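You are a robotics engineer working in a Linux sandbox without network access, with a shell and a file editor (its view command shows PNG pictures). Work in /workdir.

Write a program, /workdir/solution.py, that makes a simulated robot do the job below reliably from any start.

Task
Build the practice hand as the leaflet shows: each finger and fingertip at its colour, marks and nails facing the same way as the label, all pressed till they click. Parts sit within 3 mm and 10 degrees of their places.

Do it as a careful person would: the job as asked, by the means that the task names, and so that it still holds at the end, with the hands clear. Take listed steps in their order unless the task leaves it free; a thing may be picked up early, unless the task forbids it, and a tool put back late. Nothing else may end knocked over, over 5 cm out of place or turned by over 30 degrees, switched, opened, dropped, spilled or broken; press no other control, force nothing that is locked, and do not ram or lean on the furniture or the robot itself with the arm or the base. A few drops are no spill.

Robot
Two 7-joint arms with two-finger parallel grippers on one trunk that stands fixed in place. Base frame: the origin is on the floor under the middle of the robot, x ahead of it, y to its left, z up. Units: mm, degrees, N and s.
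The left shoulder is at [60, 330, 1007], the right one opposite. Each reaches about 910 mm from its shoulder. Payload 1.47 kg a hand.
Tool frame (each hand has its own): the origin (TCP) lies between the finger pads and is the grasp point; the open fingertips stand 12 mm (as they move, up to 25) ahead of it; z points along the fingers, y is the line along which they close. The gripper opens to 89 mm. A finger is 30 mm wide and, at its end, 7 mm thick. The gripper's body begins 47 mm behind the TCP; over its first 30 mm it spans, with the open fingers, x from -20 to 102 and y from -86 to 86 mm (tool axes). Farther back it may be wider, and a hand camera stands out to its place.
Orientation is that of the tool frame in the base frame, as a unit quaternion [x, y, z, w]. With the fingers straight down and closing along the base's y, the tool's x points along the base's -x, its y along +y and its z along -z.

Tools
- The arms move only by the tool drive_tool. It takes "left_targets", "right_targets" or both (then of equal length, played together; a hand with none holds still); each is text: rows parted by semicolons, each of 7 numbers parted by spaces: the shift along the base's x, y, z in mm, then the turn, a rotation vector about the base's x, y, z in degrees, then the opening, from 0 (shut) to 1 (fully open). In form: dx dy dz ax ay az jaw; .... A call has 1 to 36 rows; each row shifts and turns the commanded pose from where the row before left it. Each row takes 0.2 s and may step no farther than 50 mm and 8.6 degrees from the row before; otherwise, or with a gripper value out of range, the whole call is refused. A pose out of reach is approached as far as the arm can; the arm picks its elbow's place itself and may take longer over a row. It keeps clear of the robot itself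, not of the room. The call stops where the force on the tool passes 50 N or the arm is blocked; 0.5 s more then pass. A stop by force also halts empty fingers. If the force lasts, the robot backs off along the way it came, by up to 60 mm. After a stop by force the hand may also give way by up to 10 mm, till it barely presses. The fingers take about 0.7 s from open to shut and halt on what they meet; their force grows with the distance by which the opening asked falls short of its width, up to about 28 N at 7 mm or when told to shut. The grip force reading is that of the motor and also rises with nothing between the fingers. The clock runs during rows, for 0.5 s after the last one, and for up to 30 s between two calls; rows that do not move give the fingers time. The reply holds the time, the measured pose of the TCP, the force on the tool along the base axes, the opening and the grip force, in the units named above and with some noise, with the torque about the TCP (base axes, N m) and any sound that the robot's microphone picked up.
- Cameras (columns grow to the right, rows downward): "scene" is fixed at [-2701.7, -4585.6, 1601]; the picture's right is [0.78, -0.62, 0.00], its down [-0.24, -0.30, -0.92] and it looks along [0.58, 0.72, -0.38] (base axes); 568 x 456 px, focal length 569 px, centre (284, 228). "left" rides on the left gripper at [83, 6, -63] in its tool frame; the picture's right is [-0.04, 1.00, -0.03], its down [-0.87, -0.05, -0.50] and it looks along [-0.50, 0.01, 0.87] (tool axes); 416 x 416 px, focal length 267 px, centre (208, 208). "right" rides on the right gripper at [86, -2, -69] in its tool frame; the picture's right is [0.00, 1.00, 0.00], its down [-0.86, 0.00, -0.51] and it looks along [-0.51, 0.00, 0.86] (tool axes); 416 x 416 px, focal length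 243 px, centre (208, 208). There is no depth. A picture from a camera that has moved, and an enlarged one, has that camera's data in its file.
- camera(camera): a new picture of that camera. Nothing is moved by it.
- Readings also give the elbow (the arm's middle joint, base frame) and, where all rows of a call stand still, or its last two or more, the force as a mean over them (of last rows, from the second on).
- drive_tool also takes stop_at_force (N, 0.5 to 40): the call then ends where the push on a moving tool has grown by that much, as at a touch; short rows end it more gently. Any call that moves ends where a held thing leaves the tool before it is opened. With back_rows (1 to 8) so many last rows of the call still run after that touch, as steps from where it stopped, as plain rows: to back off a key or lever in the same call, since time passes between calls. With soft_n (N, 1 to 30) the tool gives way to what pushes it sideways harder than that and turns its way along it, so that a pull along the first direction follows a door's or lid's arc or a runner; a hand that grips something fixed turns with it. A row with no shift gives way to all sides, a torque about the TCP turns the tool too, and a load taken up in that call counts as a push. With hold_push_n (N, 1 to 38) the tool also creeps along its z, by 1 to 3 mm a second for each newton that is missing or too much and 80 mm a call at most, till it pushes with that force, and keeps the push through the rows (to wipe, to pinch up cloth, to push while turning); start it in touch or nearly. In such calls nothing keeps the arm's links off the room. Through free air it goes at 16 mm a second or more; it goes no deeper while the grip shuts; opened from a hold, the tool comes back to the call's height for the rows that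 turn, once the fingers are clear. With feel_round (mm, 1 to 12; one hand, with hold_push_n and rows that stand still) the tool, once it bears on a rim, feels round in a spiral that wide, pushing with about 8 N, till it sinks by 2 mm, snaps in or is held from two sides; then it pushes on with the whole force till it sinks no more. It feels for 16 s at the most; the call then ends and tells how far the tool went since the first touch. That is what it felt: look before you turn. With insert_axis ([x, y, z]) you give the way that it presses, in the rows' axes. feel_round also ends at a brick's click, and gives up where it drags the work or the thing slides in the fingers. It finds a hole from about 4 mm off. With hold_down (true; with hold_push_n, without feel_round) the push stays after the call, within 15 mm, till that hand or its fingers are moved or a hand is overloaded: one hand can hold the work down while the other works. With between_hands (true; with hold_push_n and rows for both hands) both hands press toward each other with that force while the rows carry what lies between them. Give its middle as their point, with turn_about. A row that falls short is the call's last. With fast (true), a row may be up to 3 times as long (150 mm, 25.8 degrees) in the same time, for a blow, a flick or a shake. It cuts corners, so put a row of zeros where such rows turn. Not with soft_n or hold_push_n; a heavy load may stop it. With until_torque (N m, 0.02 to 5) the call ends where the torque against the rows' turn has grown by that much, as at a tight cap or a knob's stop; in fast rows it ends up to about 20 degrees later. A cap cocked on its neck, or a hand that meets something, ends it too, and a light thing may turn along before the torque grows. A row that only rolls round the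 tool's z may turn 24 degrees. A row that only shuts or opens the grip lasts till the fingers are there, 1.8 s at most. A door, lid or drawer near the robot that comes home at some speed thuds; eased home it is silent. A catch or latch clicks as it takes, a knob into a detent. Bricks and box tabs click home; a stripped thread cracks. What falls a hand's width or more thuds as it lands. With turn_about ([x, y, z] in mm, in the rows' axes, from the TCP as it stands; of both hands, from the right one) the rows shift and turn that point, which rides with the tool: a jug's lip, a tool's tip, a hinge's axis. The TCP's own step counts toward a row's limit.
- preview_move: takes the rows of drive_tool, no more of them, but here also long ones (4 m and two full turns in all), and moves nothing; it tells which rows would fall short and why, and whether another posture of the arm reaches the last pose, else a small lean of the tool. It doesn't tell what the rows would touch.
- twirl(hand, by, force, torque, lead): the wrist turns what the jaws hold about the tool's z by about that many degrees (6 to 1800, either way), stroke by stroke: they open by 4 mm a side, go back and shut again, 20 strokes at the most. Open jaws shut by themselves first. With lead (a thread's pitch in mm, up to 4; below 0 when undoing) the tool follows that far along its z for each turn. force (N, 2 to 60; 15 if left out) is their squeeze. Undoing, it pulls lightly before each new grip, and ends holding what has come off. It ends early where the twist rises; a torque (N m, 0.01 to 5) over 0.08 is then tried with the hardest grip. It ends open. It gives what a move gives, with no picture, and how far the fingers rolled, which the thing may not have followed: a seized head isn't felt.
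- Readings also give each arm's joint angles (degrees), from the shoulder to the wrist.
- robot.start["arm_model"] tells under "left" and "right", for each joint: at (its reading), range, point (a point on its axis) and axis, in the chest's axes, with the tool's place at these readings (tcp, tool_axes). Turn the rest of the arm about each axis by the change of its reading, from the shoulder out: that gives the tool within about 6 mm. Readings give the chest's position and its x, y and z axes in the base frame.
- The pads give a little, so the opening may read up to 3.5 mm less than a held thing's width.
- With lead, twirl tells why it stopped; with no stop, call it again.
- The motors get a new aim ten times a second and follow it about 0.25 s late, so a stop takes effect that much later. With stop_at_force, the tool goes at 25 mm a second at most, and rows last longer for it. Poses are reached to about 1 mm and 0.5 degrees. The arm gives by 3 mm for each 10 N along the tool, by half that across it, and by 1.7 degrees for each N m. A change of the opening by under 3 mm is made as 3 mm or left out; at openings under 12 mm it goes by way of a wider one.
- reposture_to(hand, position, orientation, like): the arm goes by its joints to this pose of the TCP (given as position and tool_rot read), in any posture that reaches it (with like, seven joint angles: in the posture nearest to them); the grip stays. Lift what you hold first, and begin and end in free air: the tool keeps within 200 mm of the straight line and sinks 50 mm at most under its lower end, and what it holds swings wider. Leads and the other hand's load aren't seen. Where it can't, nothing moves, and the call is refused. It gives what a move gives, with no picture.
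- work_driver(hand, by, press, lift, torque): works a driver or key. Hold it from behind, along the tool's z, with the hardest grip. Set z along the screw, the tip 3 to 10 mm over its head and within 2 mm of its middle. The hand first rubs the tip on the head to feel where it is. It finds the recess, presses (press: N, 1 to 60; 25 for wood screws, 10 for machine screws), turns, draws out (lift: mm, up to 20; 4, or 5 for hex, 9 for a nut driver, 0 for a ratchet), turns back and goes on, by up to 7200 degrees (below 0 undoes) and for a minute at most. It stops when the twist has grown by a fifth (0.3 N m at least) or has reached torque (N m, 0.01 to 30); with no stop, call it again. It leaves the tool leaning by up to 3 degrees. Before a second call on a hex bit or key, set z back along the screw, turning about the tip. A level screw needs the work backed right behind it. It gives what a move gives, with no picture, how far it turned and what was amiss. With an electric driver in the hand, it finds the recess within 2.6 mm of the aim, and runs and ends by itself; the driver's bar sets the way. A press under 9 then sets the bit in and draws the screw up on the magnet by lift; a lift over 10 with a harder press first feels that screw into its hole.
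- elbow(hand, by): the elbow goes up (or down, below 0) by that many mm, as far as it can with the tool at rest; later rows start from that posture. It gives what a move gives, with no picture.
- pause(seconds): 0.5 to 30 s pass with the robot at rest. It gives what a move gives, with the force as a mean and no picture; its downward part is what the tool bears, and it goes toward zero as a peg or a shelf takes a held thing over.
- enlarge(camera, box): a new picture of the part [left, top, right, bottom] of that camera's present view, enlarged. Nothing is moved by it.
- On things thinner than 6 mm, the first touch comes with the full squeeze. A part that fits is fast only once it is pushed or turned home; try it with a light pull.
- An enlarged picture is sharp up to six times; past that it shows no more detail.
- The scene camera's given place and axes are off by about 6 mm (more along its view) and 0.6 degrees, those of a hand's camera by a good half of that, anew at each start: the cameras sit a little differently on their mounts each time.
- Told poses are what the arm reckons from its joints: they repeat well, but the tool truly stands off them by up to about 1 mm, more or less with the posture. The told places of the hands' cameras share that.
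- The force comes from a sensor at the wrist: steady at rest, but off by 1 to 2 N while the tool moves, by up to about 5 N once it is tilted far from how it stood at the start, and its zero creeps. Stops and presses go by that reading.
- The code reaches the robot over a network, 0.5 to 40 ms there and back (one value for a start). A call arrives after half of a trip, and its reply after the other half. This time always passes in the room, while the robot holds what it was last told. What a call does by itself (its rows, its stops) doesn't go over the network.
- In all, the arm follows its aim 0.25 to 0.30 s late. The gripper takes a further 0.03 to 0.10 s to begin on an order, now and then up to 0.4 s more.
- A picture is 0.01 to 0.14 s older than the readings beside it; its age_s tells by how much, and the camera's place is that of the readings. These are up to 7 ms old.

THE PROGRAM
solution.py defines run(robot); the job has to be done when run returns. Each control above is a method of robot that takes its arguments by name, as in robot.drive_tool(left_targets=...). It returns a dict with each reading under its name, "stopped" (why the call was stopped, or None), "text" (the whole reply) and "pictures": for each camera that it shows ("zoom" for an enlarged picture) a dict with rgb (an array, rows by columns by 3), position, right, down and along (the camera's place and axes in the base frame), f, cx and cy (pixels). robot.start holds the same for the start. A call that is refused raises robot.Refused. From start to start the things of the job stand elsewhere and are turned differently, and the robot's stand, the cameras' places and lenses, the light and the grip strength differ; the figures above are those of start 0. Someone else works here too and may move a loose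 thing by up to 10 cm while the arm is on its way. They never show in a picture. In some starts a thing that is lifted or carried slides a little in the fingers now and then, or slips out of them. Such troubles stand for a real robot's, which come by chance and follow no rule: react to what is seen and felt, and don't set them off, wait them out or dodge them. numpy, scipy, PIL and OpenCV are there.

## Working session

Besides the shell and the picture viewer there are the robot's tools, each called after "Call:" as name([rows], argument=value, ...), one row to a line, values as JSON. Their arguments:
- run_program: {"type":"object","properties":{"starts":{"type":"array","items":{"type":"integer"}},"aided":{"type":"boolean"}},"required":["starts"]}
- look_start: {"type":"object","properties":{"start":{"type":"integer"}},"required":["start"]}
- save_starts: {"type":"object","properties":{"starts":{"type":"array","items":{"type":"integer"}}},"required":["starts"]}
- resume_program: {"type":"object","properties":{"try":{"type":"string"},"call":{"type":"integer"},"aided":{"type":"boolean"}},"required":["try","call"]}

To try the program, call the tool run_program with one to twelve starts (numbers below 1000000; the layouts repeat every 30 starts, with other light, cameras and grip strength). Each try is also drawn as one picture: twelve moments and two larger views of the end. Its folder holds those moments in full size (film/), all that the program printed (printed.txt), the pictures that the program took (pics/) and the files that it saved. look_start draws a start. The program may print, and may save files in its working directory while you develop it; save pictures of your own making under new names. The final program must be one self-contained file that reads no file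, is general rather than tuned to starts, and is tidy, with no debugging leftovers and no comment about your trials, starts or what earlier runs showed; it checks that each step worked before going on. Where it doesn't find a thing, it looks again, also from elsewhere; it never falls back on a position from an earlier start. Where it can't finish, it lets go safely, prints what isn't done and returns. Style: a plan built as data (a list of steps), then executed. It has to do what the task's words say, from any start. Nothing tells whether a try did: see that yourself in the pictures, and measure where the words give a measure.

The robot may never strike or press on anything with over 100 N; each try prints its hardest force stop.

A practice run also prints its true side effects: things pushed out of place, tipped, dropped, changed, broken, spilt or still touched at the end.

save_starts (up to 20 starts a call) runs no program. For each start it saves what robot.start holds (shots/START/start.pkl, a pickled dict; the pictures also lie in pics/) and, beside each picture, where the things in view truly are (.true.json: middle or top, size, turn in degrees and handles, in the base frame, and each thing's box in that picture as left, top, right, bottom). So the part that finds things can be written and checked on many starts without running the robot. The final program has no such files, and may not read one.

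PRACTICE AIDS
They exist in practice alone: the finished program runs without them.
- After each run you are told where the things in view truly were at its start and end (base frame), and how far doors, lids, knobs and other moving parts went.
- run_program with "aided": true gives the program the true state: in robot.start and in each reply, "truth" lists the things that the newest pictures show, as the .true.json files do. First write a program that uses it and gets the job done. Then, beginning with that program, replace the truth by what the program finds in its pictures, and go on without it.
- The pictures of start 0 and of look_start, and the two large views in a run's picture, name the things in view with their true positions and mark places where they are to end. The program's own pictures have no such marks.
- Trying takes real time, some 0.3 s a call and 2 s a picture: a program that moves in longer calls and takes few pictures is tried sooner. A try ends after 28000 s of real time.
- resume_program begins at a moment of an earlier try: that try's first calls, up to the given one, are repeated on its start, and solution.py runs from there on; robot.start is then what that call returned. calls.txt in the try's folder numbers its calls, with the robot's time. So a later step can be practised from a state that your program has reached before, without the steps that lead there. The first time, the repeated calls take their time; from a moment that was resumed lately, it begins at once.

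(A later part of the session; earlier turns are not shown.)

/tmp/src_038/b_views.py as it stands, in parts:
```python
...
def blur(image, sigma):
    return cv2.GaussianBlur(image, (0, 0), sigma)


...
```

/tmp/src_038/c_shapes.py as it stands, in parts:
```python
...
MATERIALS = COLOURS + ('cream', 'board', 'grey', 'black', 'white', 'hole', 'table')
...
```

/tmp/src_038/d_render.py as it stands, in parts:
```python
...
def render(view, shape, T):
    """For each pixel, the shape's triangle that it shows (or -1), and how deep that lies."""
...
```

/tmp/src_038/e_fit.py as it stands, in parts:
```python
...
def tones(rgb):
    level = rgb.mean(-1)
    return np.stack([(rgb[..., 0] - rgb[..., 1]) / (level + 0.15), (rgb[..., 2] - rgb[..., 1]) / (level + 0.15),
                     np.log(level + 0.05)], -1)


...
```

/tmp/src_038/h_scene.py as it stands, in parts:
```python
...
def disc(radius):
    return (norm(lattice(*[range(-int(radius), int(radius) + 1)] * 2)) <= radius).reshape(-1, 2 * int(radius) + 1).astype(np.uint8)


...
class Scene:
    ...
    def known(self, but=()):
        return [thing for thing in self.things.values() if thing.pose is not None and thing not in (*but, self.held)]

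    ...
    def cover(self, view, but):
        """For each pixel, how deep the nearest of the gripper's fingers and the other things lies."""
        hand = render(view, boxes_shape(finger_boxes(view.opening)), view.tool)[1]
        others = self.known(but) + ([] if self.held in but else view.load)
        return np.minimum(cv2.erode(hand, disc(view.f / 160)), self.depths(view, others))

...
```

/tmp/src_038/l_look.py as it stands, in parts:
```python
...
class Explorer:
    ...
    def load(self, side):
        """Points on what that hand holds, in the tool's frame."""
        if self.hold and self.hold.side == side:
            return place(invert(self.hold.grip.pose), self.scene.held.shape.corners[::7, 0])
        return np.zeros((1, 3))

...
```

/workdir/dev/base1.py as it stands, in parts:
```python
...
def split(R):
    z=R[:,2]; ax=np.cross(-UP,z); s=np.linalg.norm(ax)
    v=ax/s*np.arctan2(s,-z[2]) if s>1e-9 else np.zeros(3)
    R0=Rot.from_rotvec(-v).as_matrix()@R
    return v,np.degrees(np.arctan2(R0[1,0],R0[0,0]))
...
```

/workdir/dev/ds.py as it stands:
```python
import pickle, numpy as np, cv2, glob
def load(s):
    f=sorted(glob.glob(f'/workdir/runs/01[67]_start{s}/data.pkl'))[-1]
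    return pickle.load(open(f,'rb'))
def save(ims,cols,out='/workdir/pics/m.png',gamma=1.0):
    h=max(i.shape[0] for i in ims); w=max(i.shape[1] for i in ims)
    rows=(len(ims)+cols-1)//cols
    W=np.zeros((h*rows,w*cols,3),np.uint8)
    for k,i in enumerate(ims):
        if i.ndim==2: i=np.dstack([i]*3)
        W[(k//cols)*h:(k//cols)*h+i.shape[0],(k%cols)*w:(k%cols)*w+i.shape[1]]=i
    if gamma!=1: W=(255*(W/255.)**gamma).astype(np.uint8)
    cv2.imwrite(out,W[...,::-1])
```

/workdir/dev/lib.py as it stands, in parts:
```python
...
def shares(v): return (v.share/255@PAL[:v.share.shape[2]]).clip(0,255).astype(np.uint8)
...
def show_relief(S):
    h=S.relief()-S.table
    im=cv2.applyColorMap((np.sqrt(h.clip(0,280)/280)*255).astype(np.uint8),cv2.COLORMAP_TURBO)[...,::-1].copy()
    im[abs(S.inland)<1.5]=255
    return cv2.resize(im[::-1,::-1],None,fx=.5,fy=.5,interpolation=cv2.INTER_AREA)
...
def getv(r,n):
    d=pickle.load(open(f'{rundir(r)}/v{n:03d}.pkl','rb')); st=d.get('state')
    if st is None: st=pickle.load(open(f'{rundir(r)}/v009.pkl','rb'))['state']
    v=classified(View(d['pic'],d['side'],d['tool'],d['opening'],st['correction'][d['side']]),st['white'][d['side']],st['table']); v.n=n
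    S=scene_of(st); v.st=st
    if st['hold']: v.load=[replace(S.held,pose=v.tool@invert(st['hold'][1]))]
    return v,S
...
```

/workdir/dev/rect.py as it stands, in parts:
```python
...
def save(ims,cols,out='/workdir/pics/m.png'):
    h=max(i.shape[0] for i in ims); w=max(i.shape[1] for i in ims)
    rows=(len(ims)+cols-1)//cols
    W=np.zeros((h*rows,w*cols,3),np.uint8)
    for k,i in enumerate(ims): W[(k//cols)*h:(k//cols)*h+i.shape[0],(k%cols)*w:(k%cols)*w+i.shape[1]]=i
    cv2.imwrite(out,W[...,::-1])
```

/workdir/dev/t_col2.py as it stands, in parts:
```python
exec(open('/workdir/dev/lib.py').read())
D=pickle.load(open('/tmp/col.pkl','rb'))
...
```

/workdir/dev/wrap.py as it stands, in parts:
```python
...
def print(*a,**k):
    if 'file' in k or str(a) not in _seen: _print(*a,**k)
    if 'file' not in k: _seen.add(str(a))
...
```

View /workdir/pics/m.png

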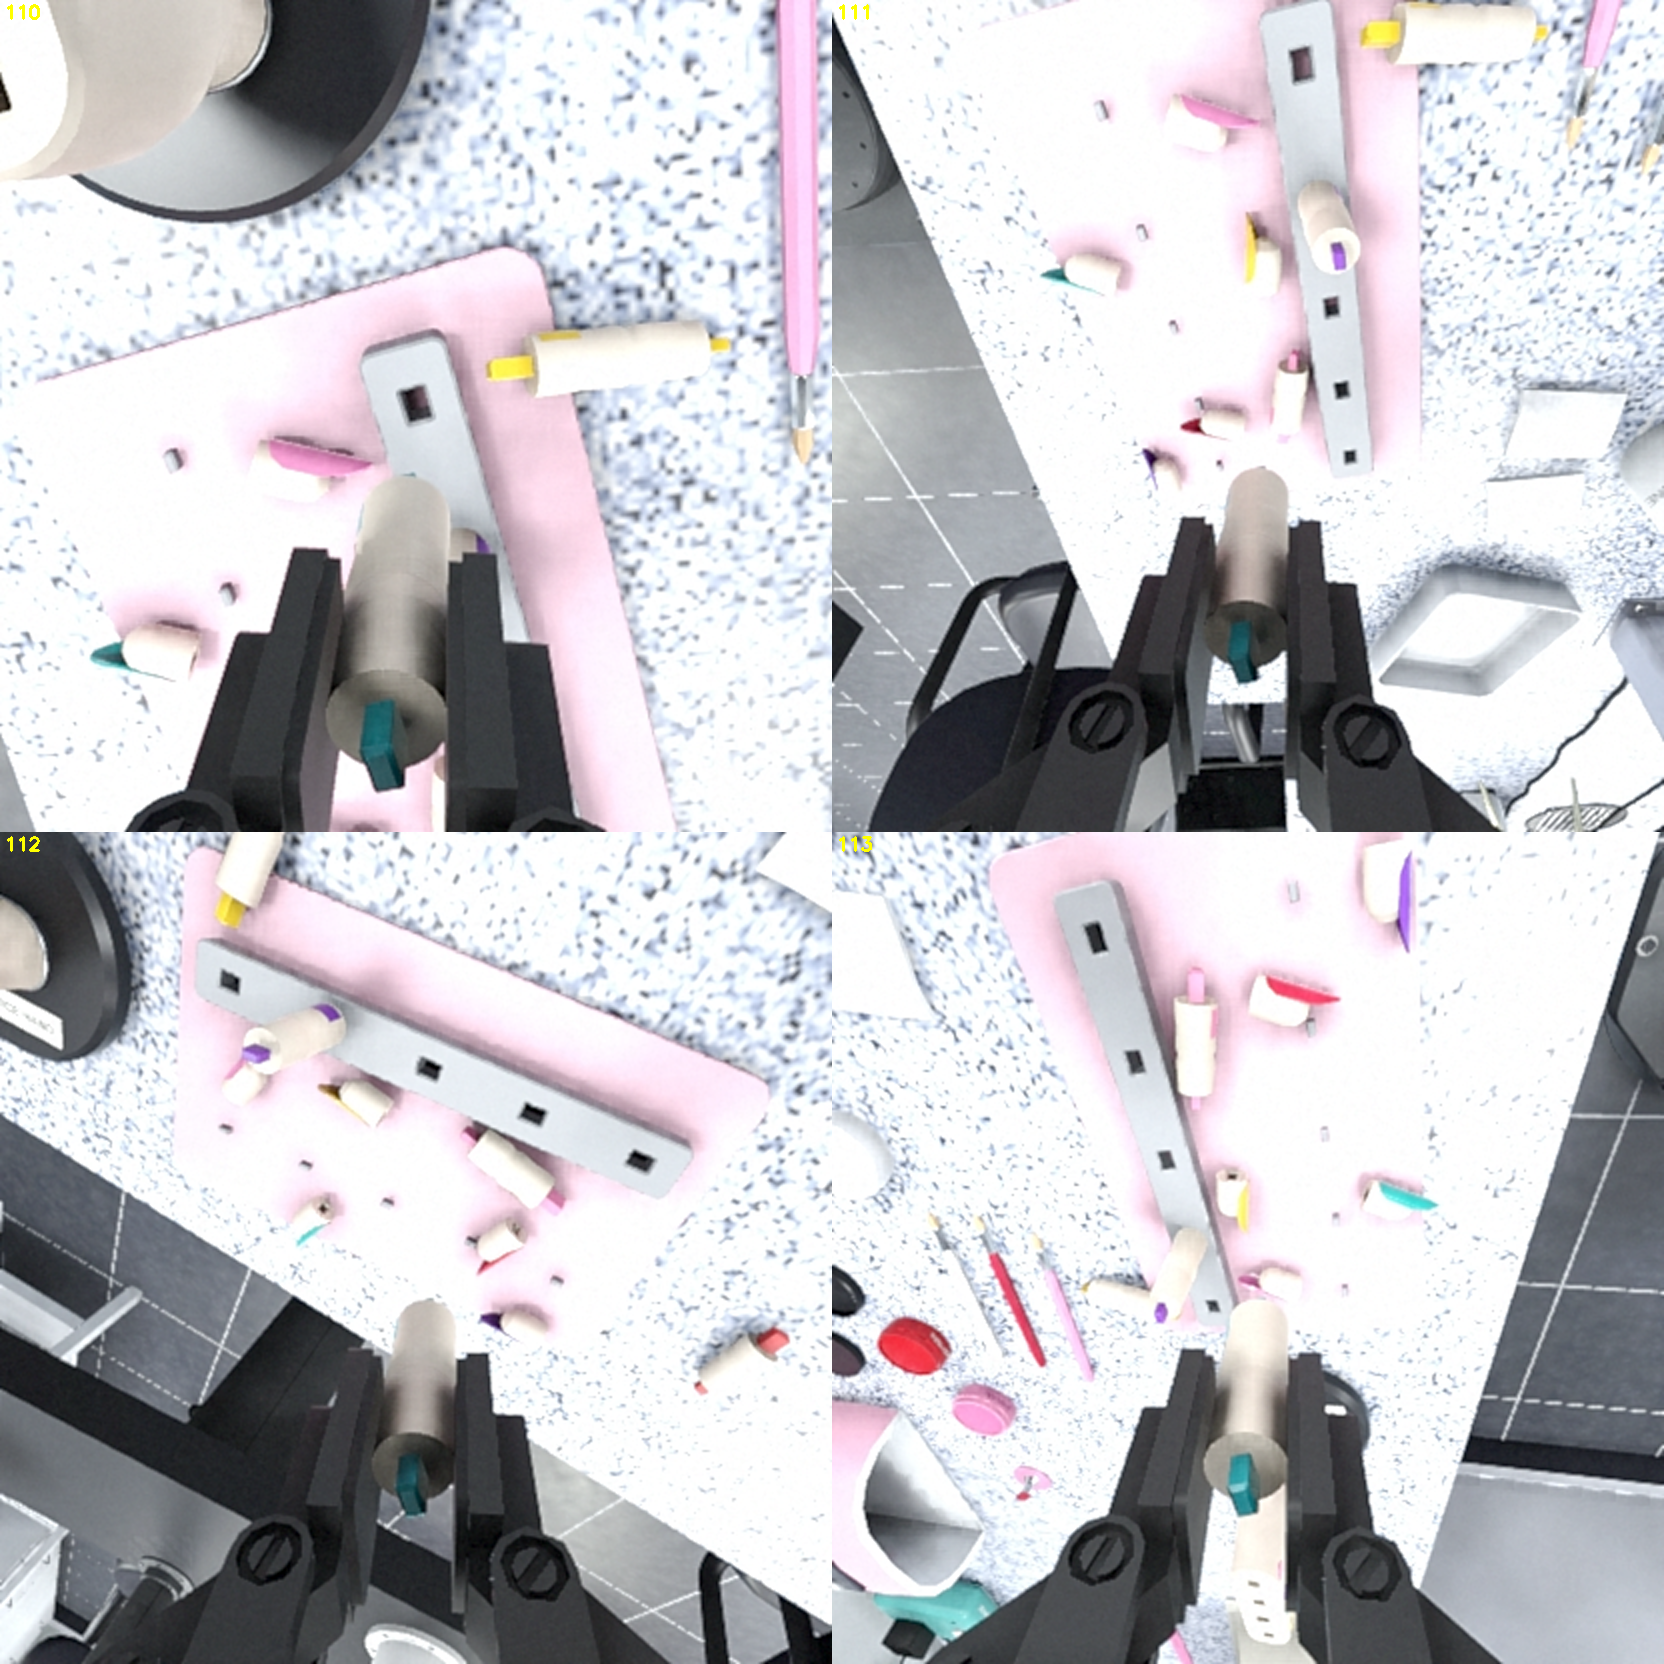

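```bash
cd /workdir; cat src/g_find.py src/c_things.py; cat dev/lib.py
```

```text
# ---------------------------------------------------------------- finding a shape in the views

GAIN = np.array([{'cream': 1, 'board': 0.3, 'grey': 1.5, 'black': 0.5, 'white': 3, 'hole': 0.5}.get(name, 3) for name in MATERIALS])


def halo_gain(shape):
    """How much a shape's own colour counts against it just outside it. Small parts often lie close together."""
    return 0.6 if shape.radius < 60 else 2


@dataclass
class Specks:
    """For each of many directions: points that a shape shows from there, and a ring of points around it.

    The worth of a point is the area it stands for; the ring's is negative."""
    directions: np.ndarray
    points: np.ndarray
    material: np.ndarray
    worth: np.ndarray


@cache
def specks(shape, count=32, size=72):
    k = np.arange(64)
    height = 1 - (k + 0.5) / 32
    directions = heading(k * 137.508) * np.sqrt(1 - height**2)[:, None] + height[:, None] * UP
    grain, far = 2.4 * shape.radius / size, 12 * shape.radius
    kinds, rows = list(dict.fromkeys(shape.material)), []
    for direction in directions:
        view = View(dict(rgb=np.zeros((size, size, 3)), f=far / grain, cx=size / 2, cy=size / 2, along=-direction,
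                         right=np.cross(direction, (0.1, 0.2, 1)), position=shape.middle + far * direction))
        face, depth = render(view, shape, np.eye(4))
        outside, nearest = ndimage.distance_transform_edt(face < 0, return_indices=True)
        regions = [((face >= 0) & (shape.material[face] == kind), kind, GAIN[kind]) for kind in kinds]
        row = []
        for region, kind, gain in regions + [((outside > 1.2) & (outside < 5), kinds[0], -halo_gain(shape) * GAIN[kinds[0]])]:
            at = np.argwhere(region)
            worth = gain * len(at) * grain**2 / count
            at = RANDOM.permutation(at)[np.arange(count) % len(at)] if len(at) else np.zeros((count, 2), int)
            points = place(view.camera, view.sightlines(at[:, ::-1]) * depth[tuple(nearest)][tuple(at.T)][:, None])
            row.append(np.column_stack([points, np.full(count, kind), np.full(count, worth)]))
        rows.append(np.concatenate(row))
    rows = np.array(rows, np.float32)
    return Specks(directions, rows[..., :3], rows[..., 3].astype(int), rows[..., 4])


def evidence(shape, poses, views, covers):
    """For each pose: how much the views speak for it, and how much they could at best."""
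    model, total, most = specks(shape), np.zeros(len(poses)), np.zeros(len(poses))
    middles = point(poses, shape.middle)
    for view, cover in zip(views, covers):
        seen = np.flatnonzero(view.glimpses(middles, shape.radius))
        local = (invert(view.camera) @ poses[seen]).astype(np.float32)
        k = ((point(invert(local), (0, 0, 0)) - shape.middle) @ model.directions.T).argmax(1)
        points = model.points[k] @ local[:, :3, :3].swapaxes(1, 2) + local[:, None, :3, 3]
        at = (view.pixels(points) + 0.5).astype(int)
        inside = np.clip(at, 0, view.size - 1)
        pixel = inside[..., 1] * view.size[0] + inside[..., 0]
        worth = model.worth[k] * (np.all(at == inside, -1) & (cover.ravel()[pixel] > points[..., 2] - 4))
        share = view.share.ravel()[pixel * len(MATERIALS) + model.material[k]] / 255
        total[seen] += np.sum(worth * np.where(worth > 0, 2 * share - 1, share), 1)
        most[seen] += np.sum(np.maximum(worth, 0), 1)
    return total, most


def seeds(view, cover, signs, ground, near):
    """Pixels around which each sign's material has at least its share within its width."""
    good = cover > 50
    for material, width, share in signs:
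        good &= cv2.blur(view.share[..., MATERIALS.index(material)], window(view, ground.table, width).shape) > 255 * share
    at = np.argwhere(good)[:, ::-1]
    return at[ground.at_hand(view.on_level(at, ground.table + 15), near)]


def guesses(thing, views, covers, ground, near, count=5000):
    """Resting poses that put a point of the thing's telling material on a pixel of that material."""
    model, kind = specks(thing.shape), MATERIALS.index(thing.signs[0][0])
    anchors, found = model.points[(model.material == kind) & (model.worth > 0)], [np.zeros((0, 4, 4))]
    pixels = [seeds(view, cover, thing.signs, ground, near) for view, cover in zip(views, covers)]
    weights = np.sqrt([len(at) for at in pixels])
    for view, at, n in zip(views, pixels, (count * weights / max(weights.sum(), 1)).astype(int)):
        if n:
            T = pose(R=turn(RANDOM.uniform(0, 360, (n, 1)) * UP) @ RANDOM.choice(thing.rests, n))
            anchor, at = (T[:, :3, :3] @ RANDOM.choice(anchors, n)[..., None])[..., 0], RANDOM.choice(at, n)
            T[:, 2, 3] = ground.table - place(T, thing.hull)[..., 2].min(1)
            for _ in range(2):
                T[:, :3, 3] = view.on_level(at, T[:, 2, 3] + anchor[:, 2]) - anchor
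                T[:, 2, 3] -= ground.gap(thing, T)
            found.append(T)
    return np.concatenate(found)


def crowding(places):
    """For each place, how many earlier ones lie in the same unit cell."""
    cell = np.floor(places) @ 100.0**np.arange(places.shape[1])
    order = np.argsort(cell, kind='stable')
    count = np.empty(len(places))
    count[order] = np.arange(len(places)) - np.searchsorted(cell[order], cell[order])
    return count


def climb(thing, poses, worth, keep=240):
    """The best poses after a search uphill in worth from the most promising ones."""
    values, size = worth(poses), thing.shape.radius
    for scale in (1, 1, 0.7, 0.7, 0.5, 0.5, 0.35, 0.25, 0.15):
        best = np.argsort(-values)
        places = np.column_stack([point(poses, thing.shape.middle)[:, :2] / (1.5 * size), poses[:, :3, 2] + 0.5])
        best = best[crowding(places[best]) < keep / 10][:keep]
        poses, values, keep = poses[best], values[best], max(int(keep * 0.65), 20)
        jolt = scale * RANDOM.normal(size=(len(poses), 14, 6)) * (RANDOM.random((len(poses), 14, 6)) < 0.6)
        tipping = 0 if thing.flat else 1
        R = turn((jolt[..., 3:] * [7 * tipping, 7 * tipping, 15]).reshape(-1, 3)).reshape(-1, 14, 3, 3) @ poses[:, None, :3, :3]
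        if thing.round:
            R = R @ turn(scale * RANDOM.normal(size=(R.size // 9, 1)) * 35 * UP).reshape(R.shape)
        middles = point(poses, thing.shape.middle)[:, None] + jolt[..., :3] * (1.5 + size / 14) * [1, 1, 0.6 * tipping]
        tried = pose(middles - R @ thing.shape.middle, R)
        gained = worth(tried.reshape(-1, 4, 4)).reshape(-1, 14)
        best = np.arange(len(poses)), gained.argmax(1)
        better = gained[best] > values
        poses[better], values[better] = tried[best][better], gained[best][better]
    return poses[np.argsort(-values)]


def agreement(thing, T, views, covers):
    """How well the views bear this pose out, from -1 to 1; what is barely in view, or in deep shade, scores near 0."""
    shape, total, most = thing.shape, 0, 0.3 * thing.shape.radius**2
    own = [MATERIALS.index(material) for material, _, _ in thing.signs if thing.kind != 'stand']
    for view, cover in zip(views, covers):
        face, depth = render(view, shape, T)
        seen = (face >= 0) & (depth < cover + 0.5)
        if not seen.any():
            continue
        material, grain = shape.material[face[seen]], depth[seen].mean() / view.f
        total += grain**2 * GAIN[material] @ (2 * share_at(view, np.argwhere(seen)[:, ::-1], material) - 1)
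        most += grain**2 * GAIN[material].sum()
        off = grain * cv2.distanceTransform((face < 0).astype(np.uint8), cv2.DIST_L2, 3)
        beside = (off > 0.6 + grain) & (off < shape.radius / 9 + grain) & (cover > depth[seen].max())
        total -= grain**2 * view.share[beside][:, own].sum(0) @ GAIN[own] * halo_gain(shape) / 255
    return total / most


# ---------------------------------------------------------------- the kit

FINGER_LENGTH = {'red': 34, 'yellow': 50, 'teal': 59, 'purple': 54, 'pink': 39}
SOCKETS = {'red': (-67, 0, 68), 'yellow': (-34.5, 0, 112), 'teal': (-11.5, 0, 112),
           'purple': (11.5, 0, 112), 'pink': (34.5, 0, 112)}
RACK_HOLES = [(x, 40, 19) for x in range(-100, 101, 50)]
BOARD_THICKNESS = 6
FOOT_RADIUS, FOOT_HEIGHT = 62, 18
PALM_POST = Shape(block('grey', (-29, -6, 0), (29, 6, 18)))
UPRIGHT = np.eye(3)[None]
ON_ITS_SIDE = turn(90 * EX) @ turn(np.arange(0, 360, 15)[:, None] * UP)


def finger_shape(colour):
    length = FINGER_LENGTH[colour]
    heights, radii = length * np.array([0, 0.37, 0.5, 0.58, 0.66, 1]), (9.05, 8.55, 9, 7.9, 8.7, 8)
    mark = sheet([arc(z, np.interp(z, heights, radii) + 0.15, 47) for z in (2.1, 14)])
    return Shape(solid('cream', list(map(circle, heights, radii))) + [(colour, mark)]
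                 + peg(colour, 4.2, 2.95, 0, -12, 1) + peg(colour, 3.25, 1.9, length, length + 8.9, 0.65))


def tip_shape(colour):
    nail = [np.vstack([arc(z, 8.6, half_angle), arc(z, 7.6, half_angle)[::-1]])
            for z, half_angle in ((3.3, 32), (8.5, 62), (18, 64), (26.2, 54), (32.1, 31), (35, 8))]
    return Shape(solid('cream', list(map(circle, (0, 15.2, 20.2, 23.5), (8, 8, 6.65, 3.1))))
                 + [(colour, tube(nail)), ('hole', lid(rectangle(0, 3.6, 2.3)[::-1]))])


def palm_shape():
    body = ((0, 27.9, 18.8), (18, 27.3, 19), (28, 28.7, 18.3), (45, 36.6, 17.5), (62, 43.1, 16.2),
            (80, 46.1, 15), (100, 47.2, 13.3), (112, 46.8, 12))
    ball = ((26, 8, 6.7, -20.6), (40, 20, 14, -39.3), (52, 23.3, 13.3, -53.9), (68, 16.5, 11.1, -63.6))
    return Shape(solid('cream', [oval(z, half_x, half_y, half_y) for z, half_x, half_y in body])
                 + solid('cream', [oval(z, half_x, half_y, half_y, x) for z, half_x, half_y, x in ball])
                 + [('hole', lid(rectangle(z, 4.7, 3.2, x))) for x, _, z in SOCKETS.values()]
                 + [('hole', lid(rectangle(0, 12.2, 7.2)[::-1]))])


def stand_shape():
    foot = (0, FOOT_RADIUS), (FOOT_HEIGHT - 3.5, FOOT_RADIUS), (FOOT_HEIGHT, FOOT_RADIUS - 3.8)
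    return Shape(solid('black', [circle(z, radius, 48) for z, radius in foot])
                 + solid('grey', [oval(z, 29, 20, 18) for z in (FOOT_HEIGHT, 23)]) + peg('grey', 11.8, 6.7, 23, 46, 0.9)
                 + [('white', lid(rectangle(FOOT_HEIGHT + 0.2, 32.3, 8.3, 0, -36.1)))])


def rack_shape():
    """The pink board, with its bar of holes for the fingers and its pins for the fingertips."""
    return Shape(solid('board', [oval(z, 135, 85, 12) for z in (0, BOARD_THICKNESS)])
                 + solid('grey', [oval(z, 118, 12.3, 2, 0, 40) for z in (BOARD_THICKNESS, 19)])
                 + [face for x in range(-90, 91, 45) for face in peg('grey', 2.8, 1.8, BOARD_THICKNESS, 13, 0.3, x, -40)]
                 + [('hole', lid(rectangle(z, 5, 3.45, x, y))) for x, y, z in RACK_HOLES])


def palm_board_shape():
    return Shape(solid('grey', [oval(z, 90, 60, 12) for z in (0, BOARD_THICKNESS)]))


@dataclass(eq=False)
class Thing:
    """Something on the table. A part belongs at its seat on its base, and goes that deep in.

    The signs tell where to look for it: (material, width of a square, least share of that square)."""
    name: str
    kind: str
    shape: Shape
    signs: list
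    rests: np.ndarray
    base: object = None
    seat: tuple = None
    depth: float = 0
    pose: np.ndarray = None
    fitted: bool = False

    def __post_init__(self):
        corners = self.shape.corners.reshape(-1, 3)
        self.hull = corners[np.unique((corners @ lattice(*[range(-2, 3)] * 3).T).argmax(0))]
        self.flat, self.round = self.base is None, self.kind in ('finger', 'tip')

    @property
    def middle(self):
        return point(self.pose, self.shape.middle)

    @property
    def upright(self):
        return self.pose[2, 2] > 0.93

    @property
    def lying(self):
        return self.round and not self.upright

    @property
    def home(self):
        return self.base.pose @ pose(self.seat)


def kit():
    """All known things by name, in the order in which they are best looked for."""
    stand = Thing('stand', 'stand', stand_shape(), [('white', 8, 0.6), ('black', 45, 0.5)], UPRIGHT, fitted=True)
    palm = Thing('palm', 'palm', palm_shape(), [('cream', 16, 0.85)], turn([0 * EX, 93 * EX, -93 * EX]), stand, (0, 0, 24), 22)
    things = [Thing('rack', 'board', rack_shape(), [('board', 30, 0.9)], UPRIGHT), stand, palm,
              Thing('palm board', 'board', palm_board_shape(), [('grey', 25, 0.8)], UPRIGHT)]
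    rests = np.concatenate([ON_ITS_SIDE, UPRIGHT.repeat(12, 0)])
    fingers = [Thing(f'{colour} finger', 'finger', finger_shape(colour), [(colour, 2, 0.4), ('cream', 22, 0.08)], rests,
                     palm, SOCKETS[colour], 12) for colour in COLOURS]
    tips = [Thing(f'{colour} tip', 'tip', tip_shape(colour), finger.signs, rests, finger, (0, 0, FINGER_LENGTH[colour]), 9)
            for colour, finger in zip(COLOURS, fingers)]
    return {thing.name: thing for thing in things + fingers + tips}
import glob, sys, pickle, time, os
sys.path.insert(0,'/workdir/dev')
_src=''.join(open(f).read() for f in sorted(glob.glob('/workdir/src/*.py')))
open(f'/tmp/cat_{os.getpid()}.py','w').write(_src)
exec(compile(_src,f'/tmp/cat_{os.getpid()}.py','exec'))
from ds import load, save
np.set_printoptions(precision=2,suppress=True,linewidth=170)
STARTS=list(range(10))+list(range(40,50))
def mkviews(d):
    out=[]
    for p in d['pics']:
        v=View(p['pic'],p['side'],p['tool'],p['opening']); v.name=p['name']; out.append(v)
    return out
def prep(s,cal=True):
    d=load(s); V=mkviews(d); z=d['truth']['practice hand stand']['foot_top_z'][0]
    Z=[v for v in V if v.name!='start' and (v.name!='wide' or s>=10)]
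    W={sd:table_colour([v for v in Z if v.side==sd and not v.name.startswith('close')],z) for sd in SIDES}
    W0={sd:table_colour([v for v in V if v.side==sd and v.name=='wide'],z) for sd in SIDES}
    if cal:
        c,z=pickle.load(open('/workdir/dev/cal.pkl','rb'))[s]
        for v in V: v.camera=v.told@c[v.side]
    for v in V[2:]: classified(v,(W if v in Z else W0)[v.side],z)
    return d['truth'],V[2:],z
PAL=np.array([(255,0,0),(255,220,0),(0,200,180),(150,0,255),(255,0,200),(255,255,200),(0,90,255),(0,200,0),(0,0,0),(0,0,0),(0,0,0),(70,70,70)],float)
def shares(v): return (v.share/255@PAL[:v.share.shape[2]]).clip(0,255).astype(np.uint8)
def fingers(o): return boxes_shape(finger_boxes(o))
FAR=np.full((416,416),1e5)
def draw(view,items,scale=2,crop=None,gamma=0.75):
    im=cv2.resize((255*(view.rgb/255)**gamma).astype(np.uint8),None,fx=scale,fy=scale,interpolation=cv2.INTER_CUBIC); pts=[]
    for sh,T in items:
        o=outline(view,sh,T,FAR,3000)
        for p in o.at: im[int((p[1]+.5)*scale),int((p[0]+.5)*scale)]=(0,255,0); 
        pts.append(o.at)
    if crop:
        pts=np.concatenate(pts)
        if len(pts)<5: return np.zeros((crop,crop,3),np.uint8)
        c=(pts.min(0)+pts.max(0))/2*scale; c=np.clip(c,crop/2,416*scale-crop/2).astype(int)-crop//2
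        im=im[c[1]:c[1]+crop,c[0]:c[0]+crop]
    return im
TN={'leaflet':'practice hand leaflet','rack':'pink parts board','stand':'practice hand stand','palm':'plastic palm','palm board':'grey parts board','red finger':'plastic thumb','yellow finger':'plastic index finger','teal finger':'plastic long finger','purple finger':'plastic ring finger','pink finger':'plastic little finger',**{c+' tip':c+' fingertip' for c in COLOURS}}
TRUTHS=pickle.load(open('/workdir/dev/truths.pkl','rb'))
def truth(s): return TRUTHS[s%30 if s%30<10 else s%30+30]
def inst(s): return pickle.load(open(f'/workdir/dev/inst_{s%30 if s%30<10 else s%30+30}.pkl','rb'))
def wide(s):
    f=sorted(glob.glob(f'/workdir/runs/01[79]_start{s}/data.pkl'))[-1]
    V=[v for v in mkviews(pickle.load(open(f,'rb'))) if v.name=='wide']
    cf=f'/tmp/cal_{s}.pkl'
    for sd in SIDES:
        own=[v for v in V if v.side==sd]; W=table_colour(own,760)
        for v in own: classified(v,W,760)
    if not os.path.exists(cf): r=calibrate(V,760); pickle.dump(r,open(cf,'wb'))
    c,z=pickle.load(open(cf,'rb'))
    for v in V: v.camera=v.told@c[v.side]
    return V,z
def show_relief(S):
    h=S.relief()-S.table
    im=cv2.applyColorMap((np.sqrt(h.clip(0,280)/280)*255).astype(np.uint8),cv2.COLORMAP_TURBO)[...,::-1].copy()
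    im[abs(S.inland)<1.5]=255
    return cv2.resize(im[::-1,::-1],None,fx=.5,fy=.5,interpolation=cv2.INTER_AREA)
def rundir(r):
    return sorted(glob.glob(f'/workdir/runs/{r}*'))[-1] if '_' in r else sorted(glob.glob(f'/workdir/runs/*_start{r}'))[-1]
def scene_of(st):
    S=Scene(st['table'])
    for n,(T,f) in st['things'].items():
        if n in S.things: S.things[n].pose,S.things[n].fitted=T,f
    S.held=st['held'] and S.things[st['held']]; S.clutter=st['clutter'].astype(np.float32)
    a,b,c=st['inland']; g=lattice(*map(range,(ZONE[1]-ZONE[0]).astype(int))).reshape(*(ZONE[1]-ZONE[0]).astype(int),2)
    S.inland=(a+g[...,0]*(b-a)/100+g[...,1]*(c-a)/100).astype(np.float32)
    return S
def getv(r,n):
    d=pickle.load(open(f'{rundir(r)}/v{n:03d}.pkl','rb')); st=d.get('state')
    if st is None: st=pickle.load(open(f'{rundir(r)}/v009.pkl','rb'))['state']
    v=classified(View(d['pic'],d['side'],d['tool'],d['opening'],st['correction'][d['side']]),st['white'][d['side']],st['table']); v.n=n
    S=scene_of(st); v.st=st
    if st['hold']: v.load=[replace(S.held,pose=v.tool@invert(st['hold'][1]))]
    return v,S
def sheet_of(r,ns,cols=4,scale=1,over=True):
    ims=[]
    for n in ns:
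        v,S=getv(r,n)
        im=draw(v,[(t.shape,t.pose) for t in S.known()+v.load if v.glimpses(t.middle,t.shape.radius)] if over else [],scale)
        cv2.putText(im,str(n),(4,18),0,.6,(255,255,0),2); ims.append(im)
    save(ims,cols)
def _d(A,B):
    D=invert(A)@B
    with np.printoptions(precision=1): return 'd%s r%s'%(D[:3,3],rotvec(D[:3,:3]))
```

```bash
cd /workdir; export OMP_NUM_THREADS=1; cat > dev/t_exp.py <<'E'
import glob,pickle,numpy as np,re
seen={}
for d in sorted(glob.glob('runs/*_start*')):
    s=int(d.split('start')[1])
    fs=sorted(glob.glob(d+'/v00[1-8].pkl'))
    if len(fs)==8: seen[s]=d
rows=[]
for s,d in seen.items():
    r={'left':[],'right':[]}
    for f in sorted(glob.glob(d+'/v0[012]?.pkl')):
        try: v=pickle.load(open(f,'rb'))
        except Exception: continue
        rgb=v['pic']['rgb']; r[v['side']].append(((rgb.min(2)>248).mean(),(rgb.max(2)>252).mean(),np.percentile(rgb.mean(2),75)))
    for k in r:
        if r[k]: rows.append((*np.mean(r[k],0),s,k,d[5:8]))
rows.sort(reverse=True)
print(len(rows))
for r in rows[:16]: print('%.2f %.2f %.0f'%r[:3],r[3:])
rows.sort(key=lambda r:r[2])
for r in rows[:6]: print('%.2f %.2f %.0f'%r[:3],r[3:])
E
python3 dev/t_exp.py
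```

```text
84
0.35 0.47 253 (79, 'right', '038')
0.09 0.16 228 (99, 'right', '036')
0.06 0.18 228 (96, 'right', '038')
0.01 0.03 216 (42, 'right', '036')
0.01 0.10 211 (73, 'right', '038')
0.01 0.04 193 (75, 'left', '037')
0.01 0.03 187 (44, 'left', '031')
0.01 0.04 195 (74, 'left', '037')
0.01 0.02 196 (47, 'right', '037')
0.01 0.07 201 (75, 'right', '037')
0.00 0.07 212 (101, 'right', '035')
0.00 0.02 182 (98, 'left', '038')
0.00 0.03 170 (69, 'left', '031')
0.00 0.01 175 (99, 'left', '036')
0.00 0.01 190 (78, 'right', '038')
0.00 0.00 173 (93, 'left', '038')
0.00 0.00 134 (46, 'left', '037')
0.00 0.00 139 (72, 'left', '038')
0.00 0.00 143 (70, 'left', '038')
0.00 0.00 146 (71, 'left', '038')
0.00 0.00 147 (45, 'left', '037')
0.00 0.00 149 (78, 'left', '038')
```

```bash
cd /workdir; export OMP_NUM_THREADS=1; cat > dev/t_burn.py <<'E'
exec(open('/workdir/dev/lib.py').read())
for r,ns in (('038_start79',range(108,118)),):
    P={m:[] for m in ('board','cream','pink','grey','yellow')}
    for n in ns:
        v,S=getv(r,n)
        for t in S.known():
            face,depth=render(v,t.shape,t.pose); cov=S.cover(v,[t])
            for m in P:
                k=cv2.erode(((face>=0)&(depth<cov+.5)&(t.shape.material[face]==MATERIALS.index(m))).astype(np.uint8),disc(2))>0
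                P[m].append(blur(v.rgb.astype(np.float32),.9)[k])
    W=v.st['white'][v.side]; print(v.st['white'])
    for m in P:
        p=np.concatenate(P[m]); print(m)
        for lo in range(150,256,15):
            k=(p[:,1]>=lo)&(p[:,1]<lo+15)
            if k.sum()>30: print('  ',lo,k.sum(),np.median(p[k],0).round(),np.median(tones(p[k]/W),0))
v,S=getv('038_start79',111)
ims=[]
for n in (5,6,7,8,110,111,112,113):
    v,_=getv('038_start79',n); ims+=[v.rgb.astype(np.uint8),shares(v)]
save(ims,4)
import PIL.Image; PIL.Image.fromarray(show_relief(S)).save('pics/r.png')
E
python3 dev/t_burn.py
```

```text
{'left': array([165., 170., 186.], dtype=float32), 'right': array([224., 232., 240.], dtype=float32)}
board
   150 9122 [194. 158. 175.] [ 0.21  0.05 -0.21]
   165 12730 [212. 173. 191.] [ 0.21  0.05 -0.13]
   180 19827 [230. 188. 207.] [ 0.21  0.05 -0.05]
   195 29039 [247. 203. 224.] [0.2  0.05 0.02]
   210 40395 [254. 218. 239.] [0.17 0.05 0.07]
   225 54248 [255. 234. 254.] [0.11 0.04 0.11]
   240 192373 [255. 254. 255.] [ 0.03 -0.03  0.14]
cream
   150 813 [172. 159. 150.] [ 0.09 -0.07 -0.29]
   165 1455 [186. 175. 166.] [ 0.08 -0.07 -0.21]
   180 5986 [196. 187. 177.] [ 0.07 -0.07 -0.16]
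   195 3231 [212. 201. 191.] [ 0.07 -0.07 -0.08]
   210 3113 [230. 218. 206.] [ 0.07 -0.08 -0.01]
   225 4819 [243. 233. 220.] [ 0.07 -0.08  0.05]
   240 28248 [255. 254. 253.] [ 0.03 -0.03  0.14]
pink
   150 53 [242. 157. 205.] [ 0.39  0.17 -0.08]
   165 100 [245. 173. 217.] [ 0.33  0.15 -0.04]
   180 181 [254. 188. 235.] [0.28 0.15 0.02]
   195 197 [254. 203. 252.] [0.22 0.14 0.07]
   210 149 [255. 214. 255.] [0.18 0.11 0.09]
grey
   150 4141 [153. 158. 164.] [ 0.   -0.   -0.31]
   165 4616 [170. 174. 180.] [ 0.01 -0.   -0.22]
   180 10544 [183. 188. 194.] [ 0.    0.   -0.15]
   195 10589 [196. 202. 209.] [ 0.    0.   -0.08]
   210 12665 [212. 219. 227.] [ 0. -0. -0.]
   225 19575 [222. 231. 239.] [-0.   -0.    0.04]
   240 1879 [234. 242. 249.] [ 0.   -0.    0.09]
yellow
   150 44 [188. 160.  40.] [ 0.22 -0.72 -0.48]
   165 78 [203. 173.  45.] [ 0.21 -0.73 -0.39]
   180 137 [228. 187.  58.] [ 0.24 -0.68 -0.31]
   195 124 [238. 203.  60.] [ 0.2  -0.71 -0.25]
   210 166 [249. 218.  62.] [ 0.18 -0.74 -0.2 ]
   225 170 [253. 232.  64.] [ 0.13 -0.77 -0.16]
   240 234 [254. 245.  59.] [ 0.08 -0.84 -0.15]
```

View /workdir/pics/m.png

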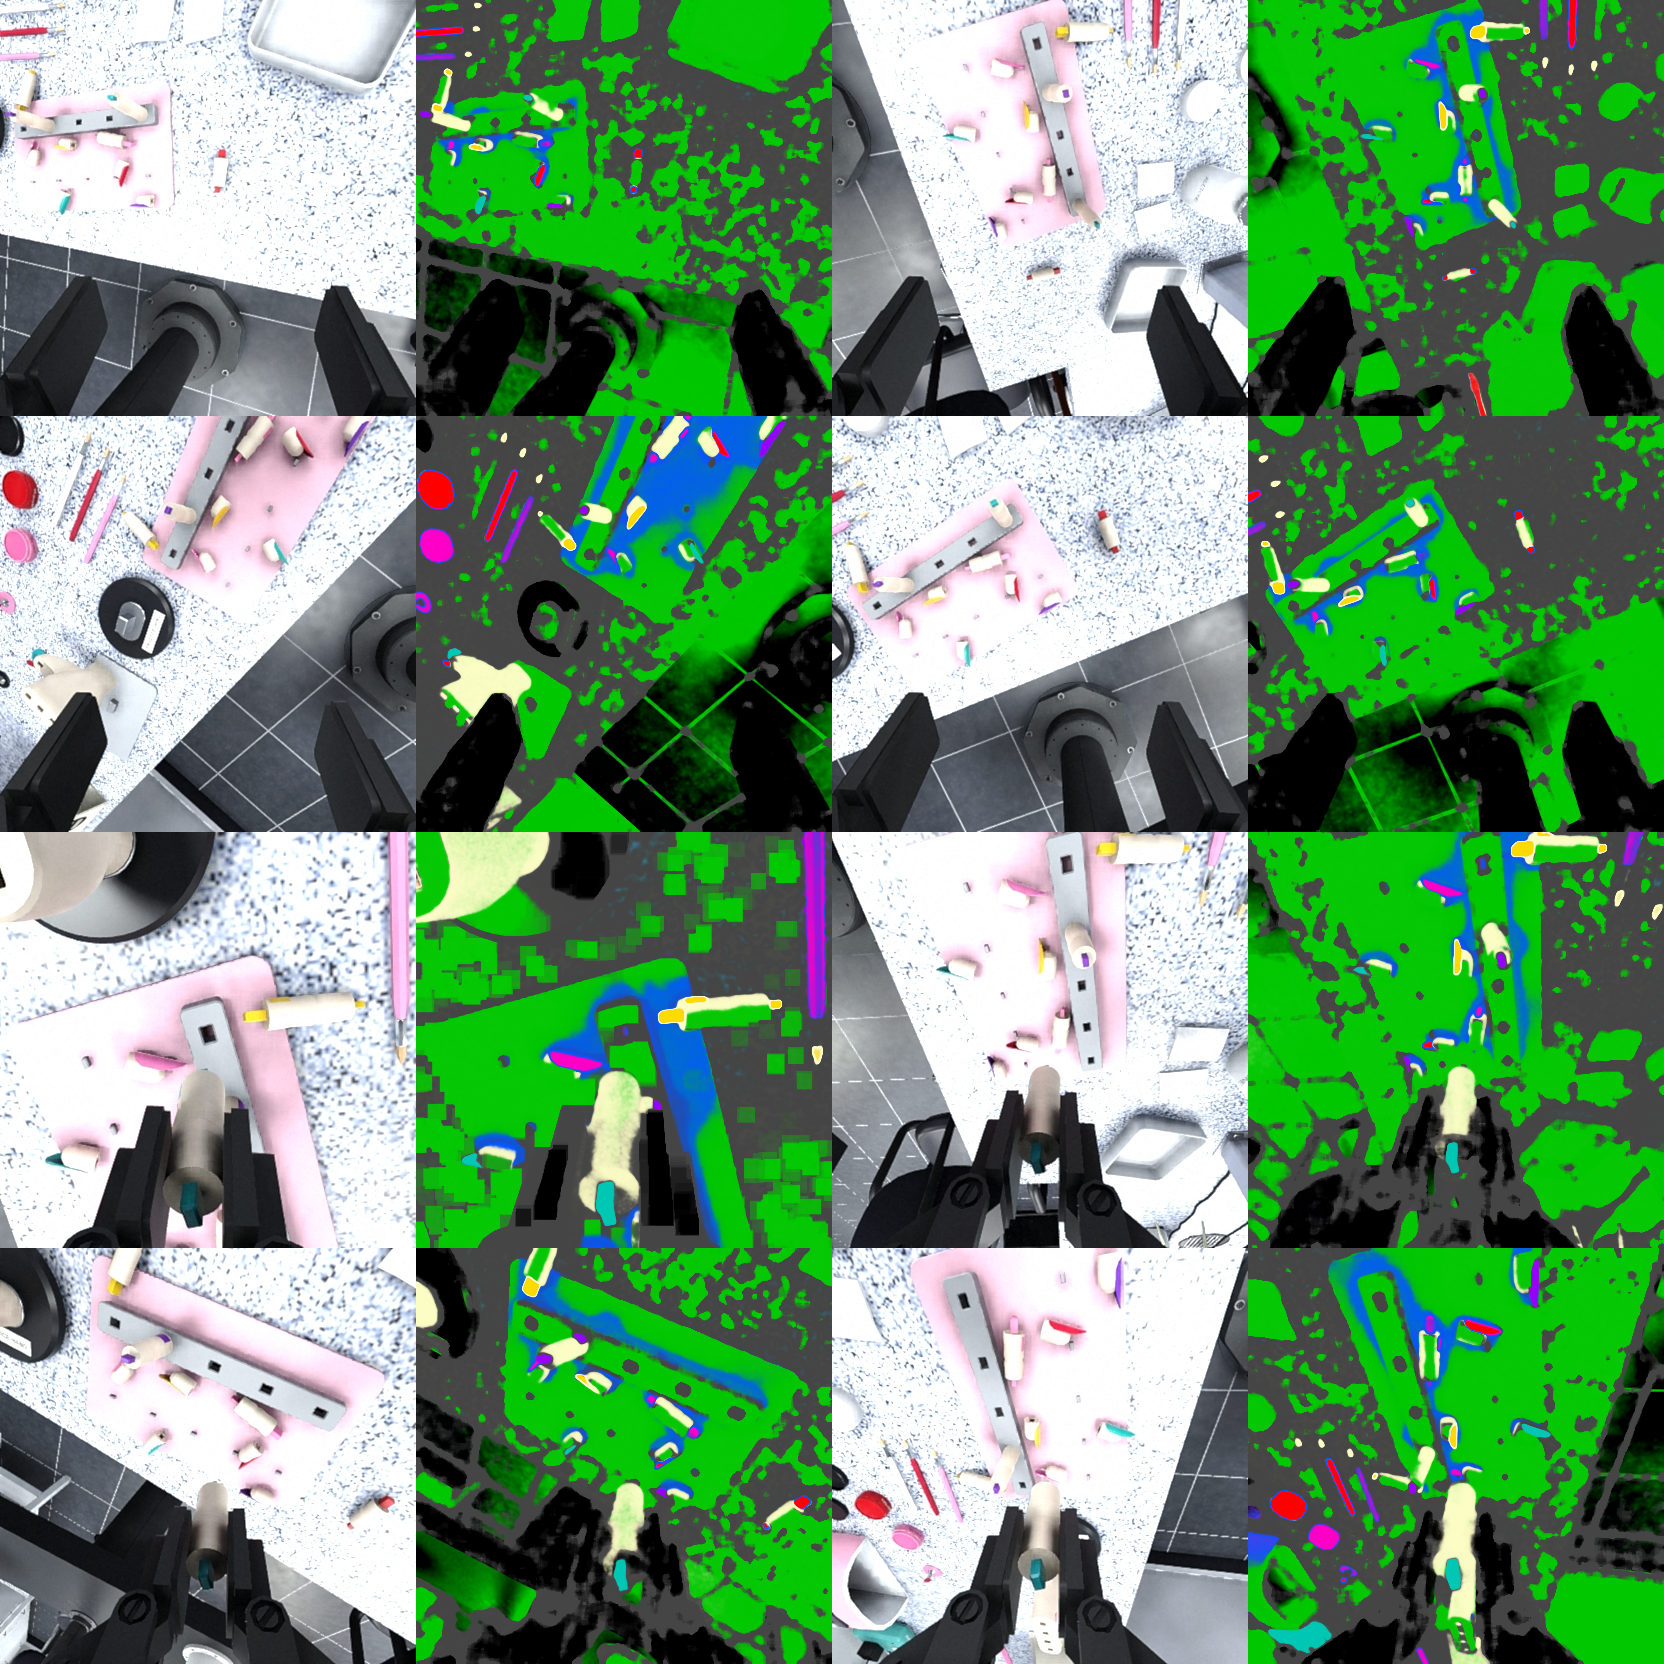

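View /workdir/pics/r.png

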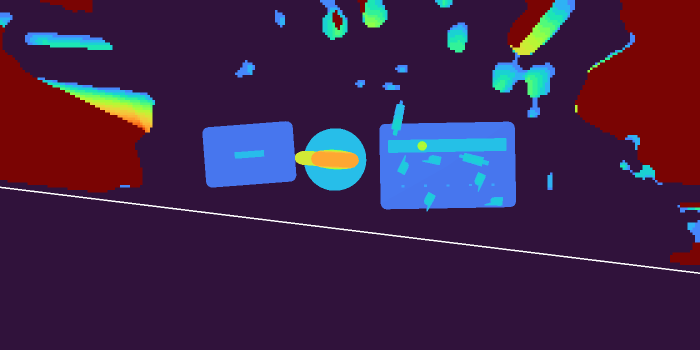

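```bash
cd /workdir; export OMP_NUM_THREADS=1; grep -n "MATERIALS =" src/*.py; grep -n "def drawn_in" -A8 src/a_geom.py; grep -c "left the tool" runs/03[3-8]*/log.txt | grep -v ":0"; grep -h "STOP.*left the tool" -A6 runs/03[3-7]*/log.txt runs/038_start{7[0-8],9?,10?}/log.txt | cut -c1-150 | head -60; cat dev/ed.py
```

```text
src/c_shapes.py:6:MATERIALS = COLOURS + ('cream', 'board', 'grey', 'black', 'white', 'hole', 'table')
212:def drawn_in(side, T):
213-    """An easy pose near this one: higher, nearer the shoulder, and with the tool straight down."""
214-    out = (T[:3, 3] - SHOULDER[side]) * [1, 1, 0]
215-    yaw = bearing(out) + np.clip(twist(side, T), -140, 140)
216-    return pose(T[:3, 3] + unit(out) * (np.clip(norm(out), 450, 620) - norm(out)) + 40 * UP, turn(yaw * UP) @ TOOL_DOWN)
runs/034_start43/log.txt:2
runs/034_start46/log.txt:4
runs/034_start47/log.txt:2
runs/034_start68/log.txt:6
runs/035_start101/log.txt:2
runs/035_start106/log.txt:4
runs/035_start107/log.txt:2
runs/035_start90/log.txt:4
runs/035_start91/log.txt:2
runs/036_start64/log.txt:2
runs/037_start104/log.txt:4
runs/037_start106/log.txt:2
runs/037_start47/log.txt:4
runs/037_start91/log.txt:2
runs/037_start92/log.txt:8
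runs/038_start105/log.txt:2
runs/038_start70/log.txt:6
runs/038_start73/log.txt:2
runs/038_start77/log.txt:4
runs/038_start79/log.txt:2
runs/038_start93/log.txt:2
  246 c92    STOP None stopped in row 7 (right hand): the held thing left the tool; the commanded pose is now the measured one
  249 c92   push None stopped in row 7 (right hand): the held thing left the tool; the commanded pose is now the measured one moved [ 2.5 36.6 30.3] 3
  249 c92 SETBACK the yellow finger is no longer in the grip
  251 c93 SETBACK the yellow finger is no longer in the grip
  251 c93  HUNT yellow finger [ 620.6 -191.3  892.9]
  263 c99   see v27 yellow finger -0.23 REJECTED d[ 1.3  0.7 -5.1] r[  -2.8   -3.2 -108.5] err[ -1 -14  -5]
  263 c99   see v27 yellow finger 0.78  d[15.8  7.5 -0.3] r[ -0.4  -0.1 -13.7] err[-1  1 -1]
--
  859 c351    STOP None stopped in row 5 (left hand): the held thing left the tool; the commanded pose is now the measured one
  860 c351   push None stopped in row 5 (left hand): the held thing left the tool; the commanded pose is now the measured one moved [ 0.5  0.8 24.9] 0
  860 c351 SETBACK the teal tip is no longer in the grip
  862 c352 SETBACK the teal tip is no longer in the grip
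  862 c352  HUNT teal tip [593.6 342.1 841.6]
  877 c358   see v86 teal tip 0.66  d[-6.8  1.9 -0.3] r[ 1.8  0.7 49.2] err[ 0  1 -1]
  877 c358  grip left w17 lean 1 twist 108 padend [0.  0.  1.5] total 1.2
--
 1192 c489    STOP None stopped in row 14 (left hand): the held thing left the tool; the commanded pose is now the measured one
 1197 c489   push None stopped in row 14 (left hand): the held thing left the tool; the commanded pose is now the measured one moved [ 3.5 97.7 84.4] 
 1197 c489 SETBACK the red tip is no longer in the grip
 1199 c490 SETBACK the red tip is no longer in the grip
 1199 c490  HUNT red tip [607.4 117.3 932.3]
 1212 c496   see v125 red tip -0.46 REJECTED d[ 0.6 -0.9 -0.4] r[-2.5 -1.7  0.6] err[-158  -72   14]
 1212 c496   see v125 red tip 0.73  d[  13.4 -171.3    8.2] r[ 58.3 -71.3 -41.2] err[ 1 -1 -2]
--
  958 c382    STOP None stopped in row 23 (right hand): the held thing left the tool; the commanded pose is now the measured one
  965 c382   push None stopped in row 23 (right hand): the held thing left the tool; the commanded pose is now the measured one moved [ -6.1  25.4 -11
  965 c382 SETBACK the yellow tip is no longer in the grip
  967 c383 SETBACK the yellow tip is no longer in the grip
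  967 c383  HUNT yellow tip [ 609.6 -301.   806.9]
  978 c389   see v89 yellow tip -0.26 REJECTED d[ 3.8 -4.7  2.4] r[ -5.6 -16.1 -45. ] err[-13  -5  -2]
  978 c389   see v89 yellow tip 0.74  d[  2.5 -21.2  22.2] r[ -91.6 -117.9  -43.2] err[ 0  0 -1]
--
  405 c149    STOP None stopped in row 7 (right hand): the held thing left the tool; the commanded pose is now the measured one
  407 c149   push None stopped in row 7 (right hand): the held thing left the tool; the commanded pose is now the measured one moved [ -2.2   0.  -43.
  407 c149 SETBACK the yellow finger is no longer in the grip
  409 c150 SETBACK the yellow finger is no longer in the grip
  409 c150  HUNT yellow finger [672.3 -64.3 852. ]
  422 c156   see v41 yellow finger 0.00 REJECTED d[0. 0. 0.] r[0. 0. 0.] err[-159  293    6]
  422 c156   see v41 yellow finger 0.79  d[  77.7 -300.5 -122.5] r[-63.  143.9  73.6] err[ 0  0 -1]
--
  853 c328    STOP None stopped in row 10 (left hand): the held thing left the tool; the commanded pose is now the measured one
  856 c328   push None stopped in row 10 (left hand): the held thing left the tool; the commanded pose is now the measured one moved [  2.   70.6 115.
  856 c328 SETBACK the pink finger is no longer in the grip
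  858 c329 SETBACK the pink finger is no longer in the grip
  858 c329  HUNT pink finger [663.3  27.7 966.4]
  872 c335   see v84 pink finger -0.37 REJECTED d[ 0.5 -0.3  0.7] r[ 1.  -0.9  4.4] err[ -4 -59   7]
  872 c335   see v84 pink finger 0.63  d[-54.2  18.4  -6.6] r[-0.2 -0.4 59.7] err[ 0 -2  0]
--
 1423 c549    STOP None stopped in row 8 (right hand): the held thing left the tool; the commanded pose is now the measured one
 1426 c549   push None stopped in row 8 (right hand): the held thing left the tool; the commanded pose is now the measured one moved [-12.8  55.5  27.
 1426 c549 SETBACK the pink tip is no longer in the grip
 1428 c550 SETBACK the pink tip is no longer in the grip
 1428 c550  HUNT pink tip [ 608.8 -121.5  858.2]
 1440 c556   see v130 pink tip -0.42 REJECTED d[ 2.4  3.9 -0.3] r[  6.4  -5.1 169.1] err[-16 -29   9]
 1440 c556   see v130 pink tip 0.65  d[30.1  7.   8.4] r[87.3 15.6  4.8] err[0 0 0]
--
  764 c299    STOP None stopped in row 13 (left hand): the held thing left the tool; the commanded pose is now the measured one
  767 c299   push None stopped in row 13 (left hand): the held thing left the tool; the commanded pose is now the measured one moved [-43.2  79.2  91.
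  767 c299 SETBACK the purple finger is no longer in the grip
  769 c300 SETBACK the purple finger is no longer in the grip
import glob
def sub(f,a,b):
    f=glob.glob(f'/workdir/src/{f}_*.py')[0] if len(f)==1 else f
    s=open(f).read(); assert s.count(a)==1,(f,s.count(a),a[:60]); open(f,'w').write(s.replace(a,b))
def span(f,a,z,b):
    "replace from a up to (not including) z"
    f=glob.glob(f'/workdir/src/{f}_*.py')[0] if len(f)==1 else f
    s=open(f).read(); assert s.count(a)==1,(f,s.count(a),a[:60]); i=s.index(a); j=s.index(z,i+1) if z else len(s); open(f,'w').write(s[:i]+b+s[j:])
```

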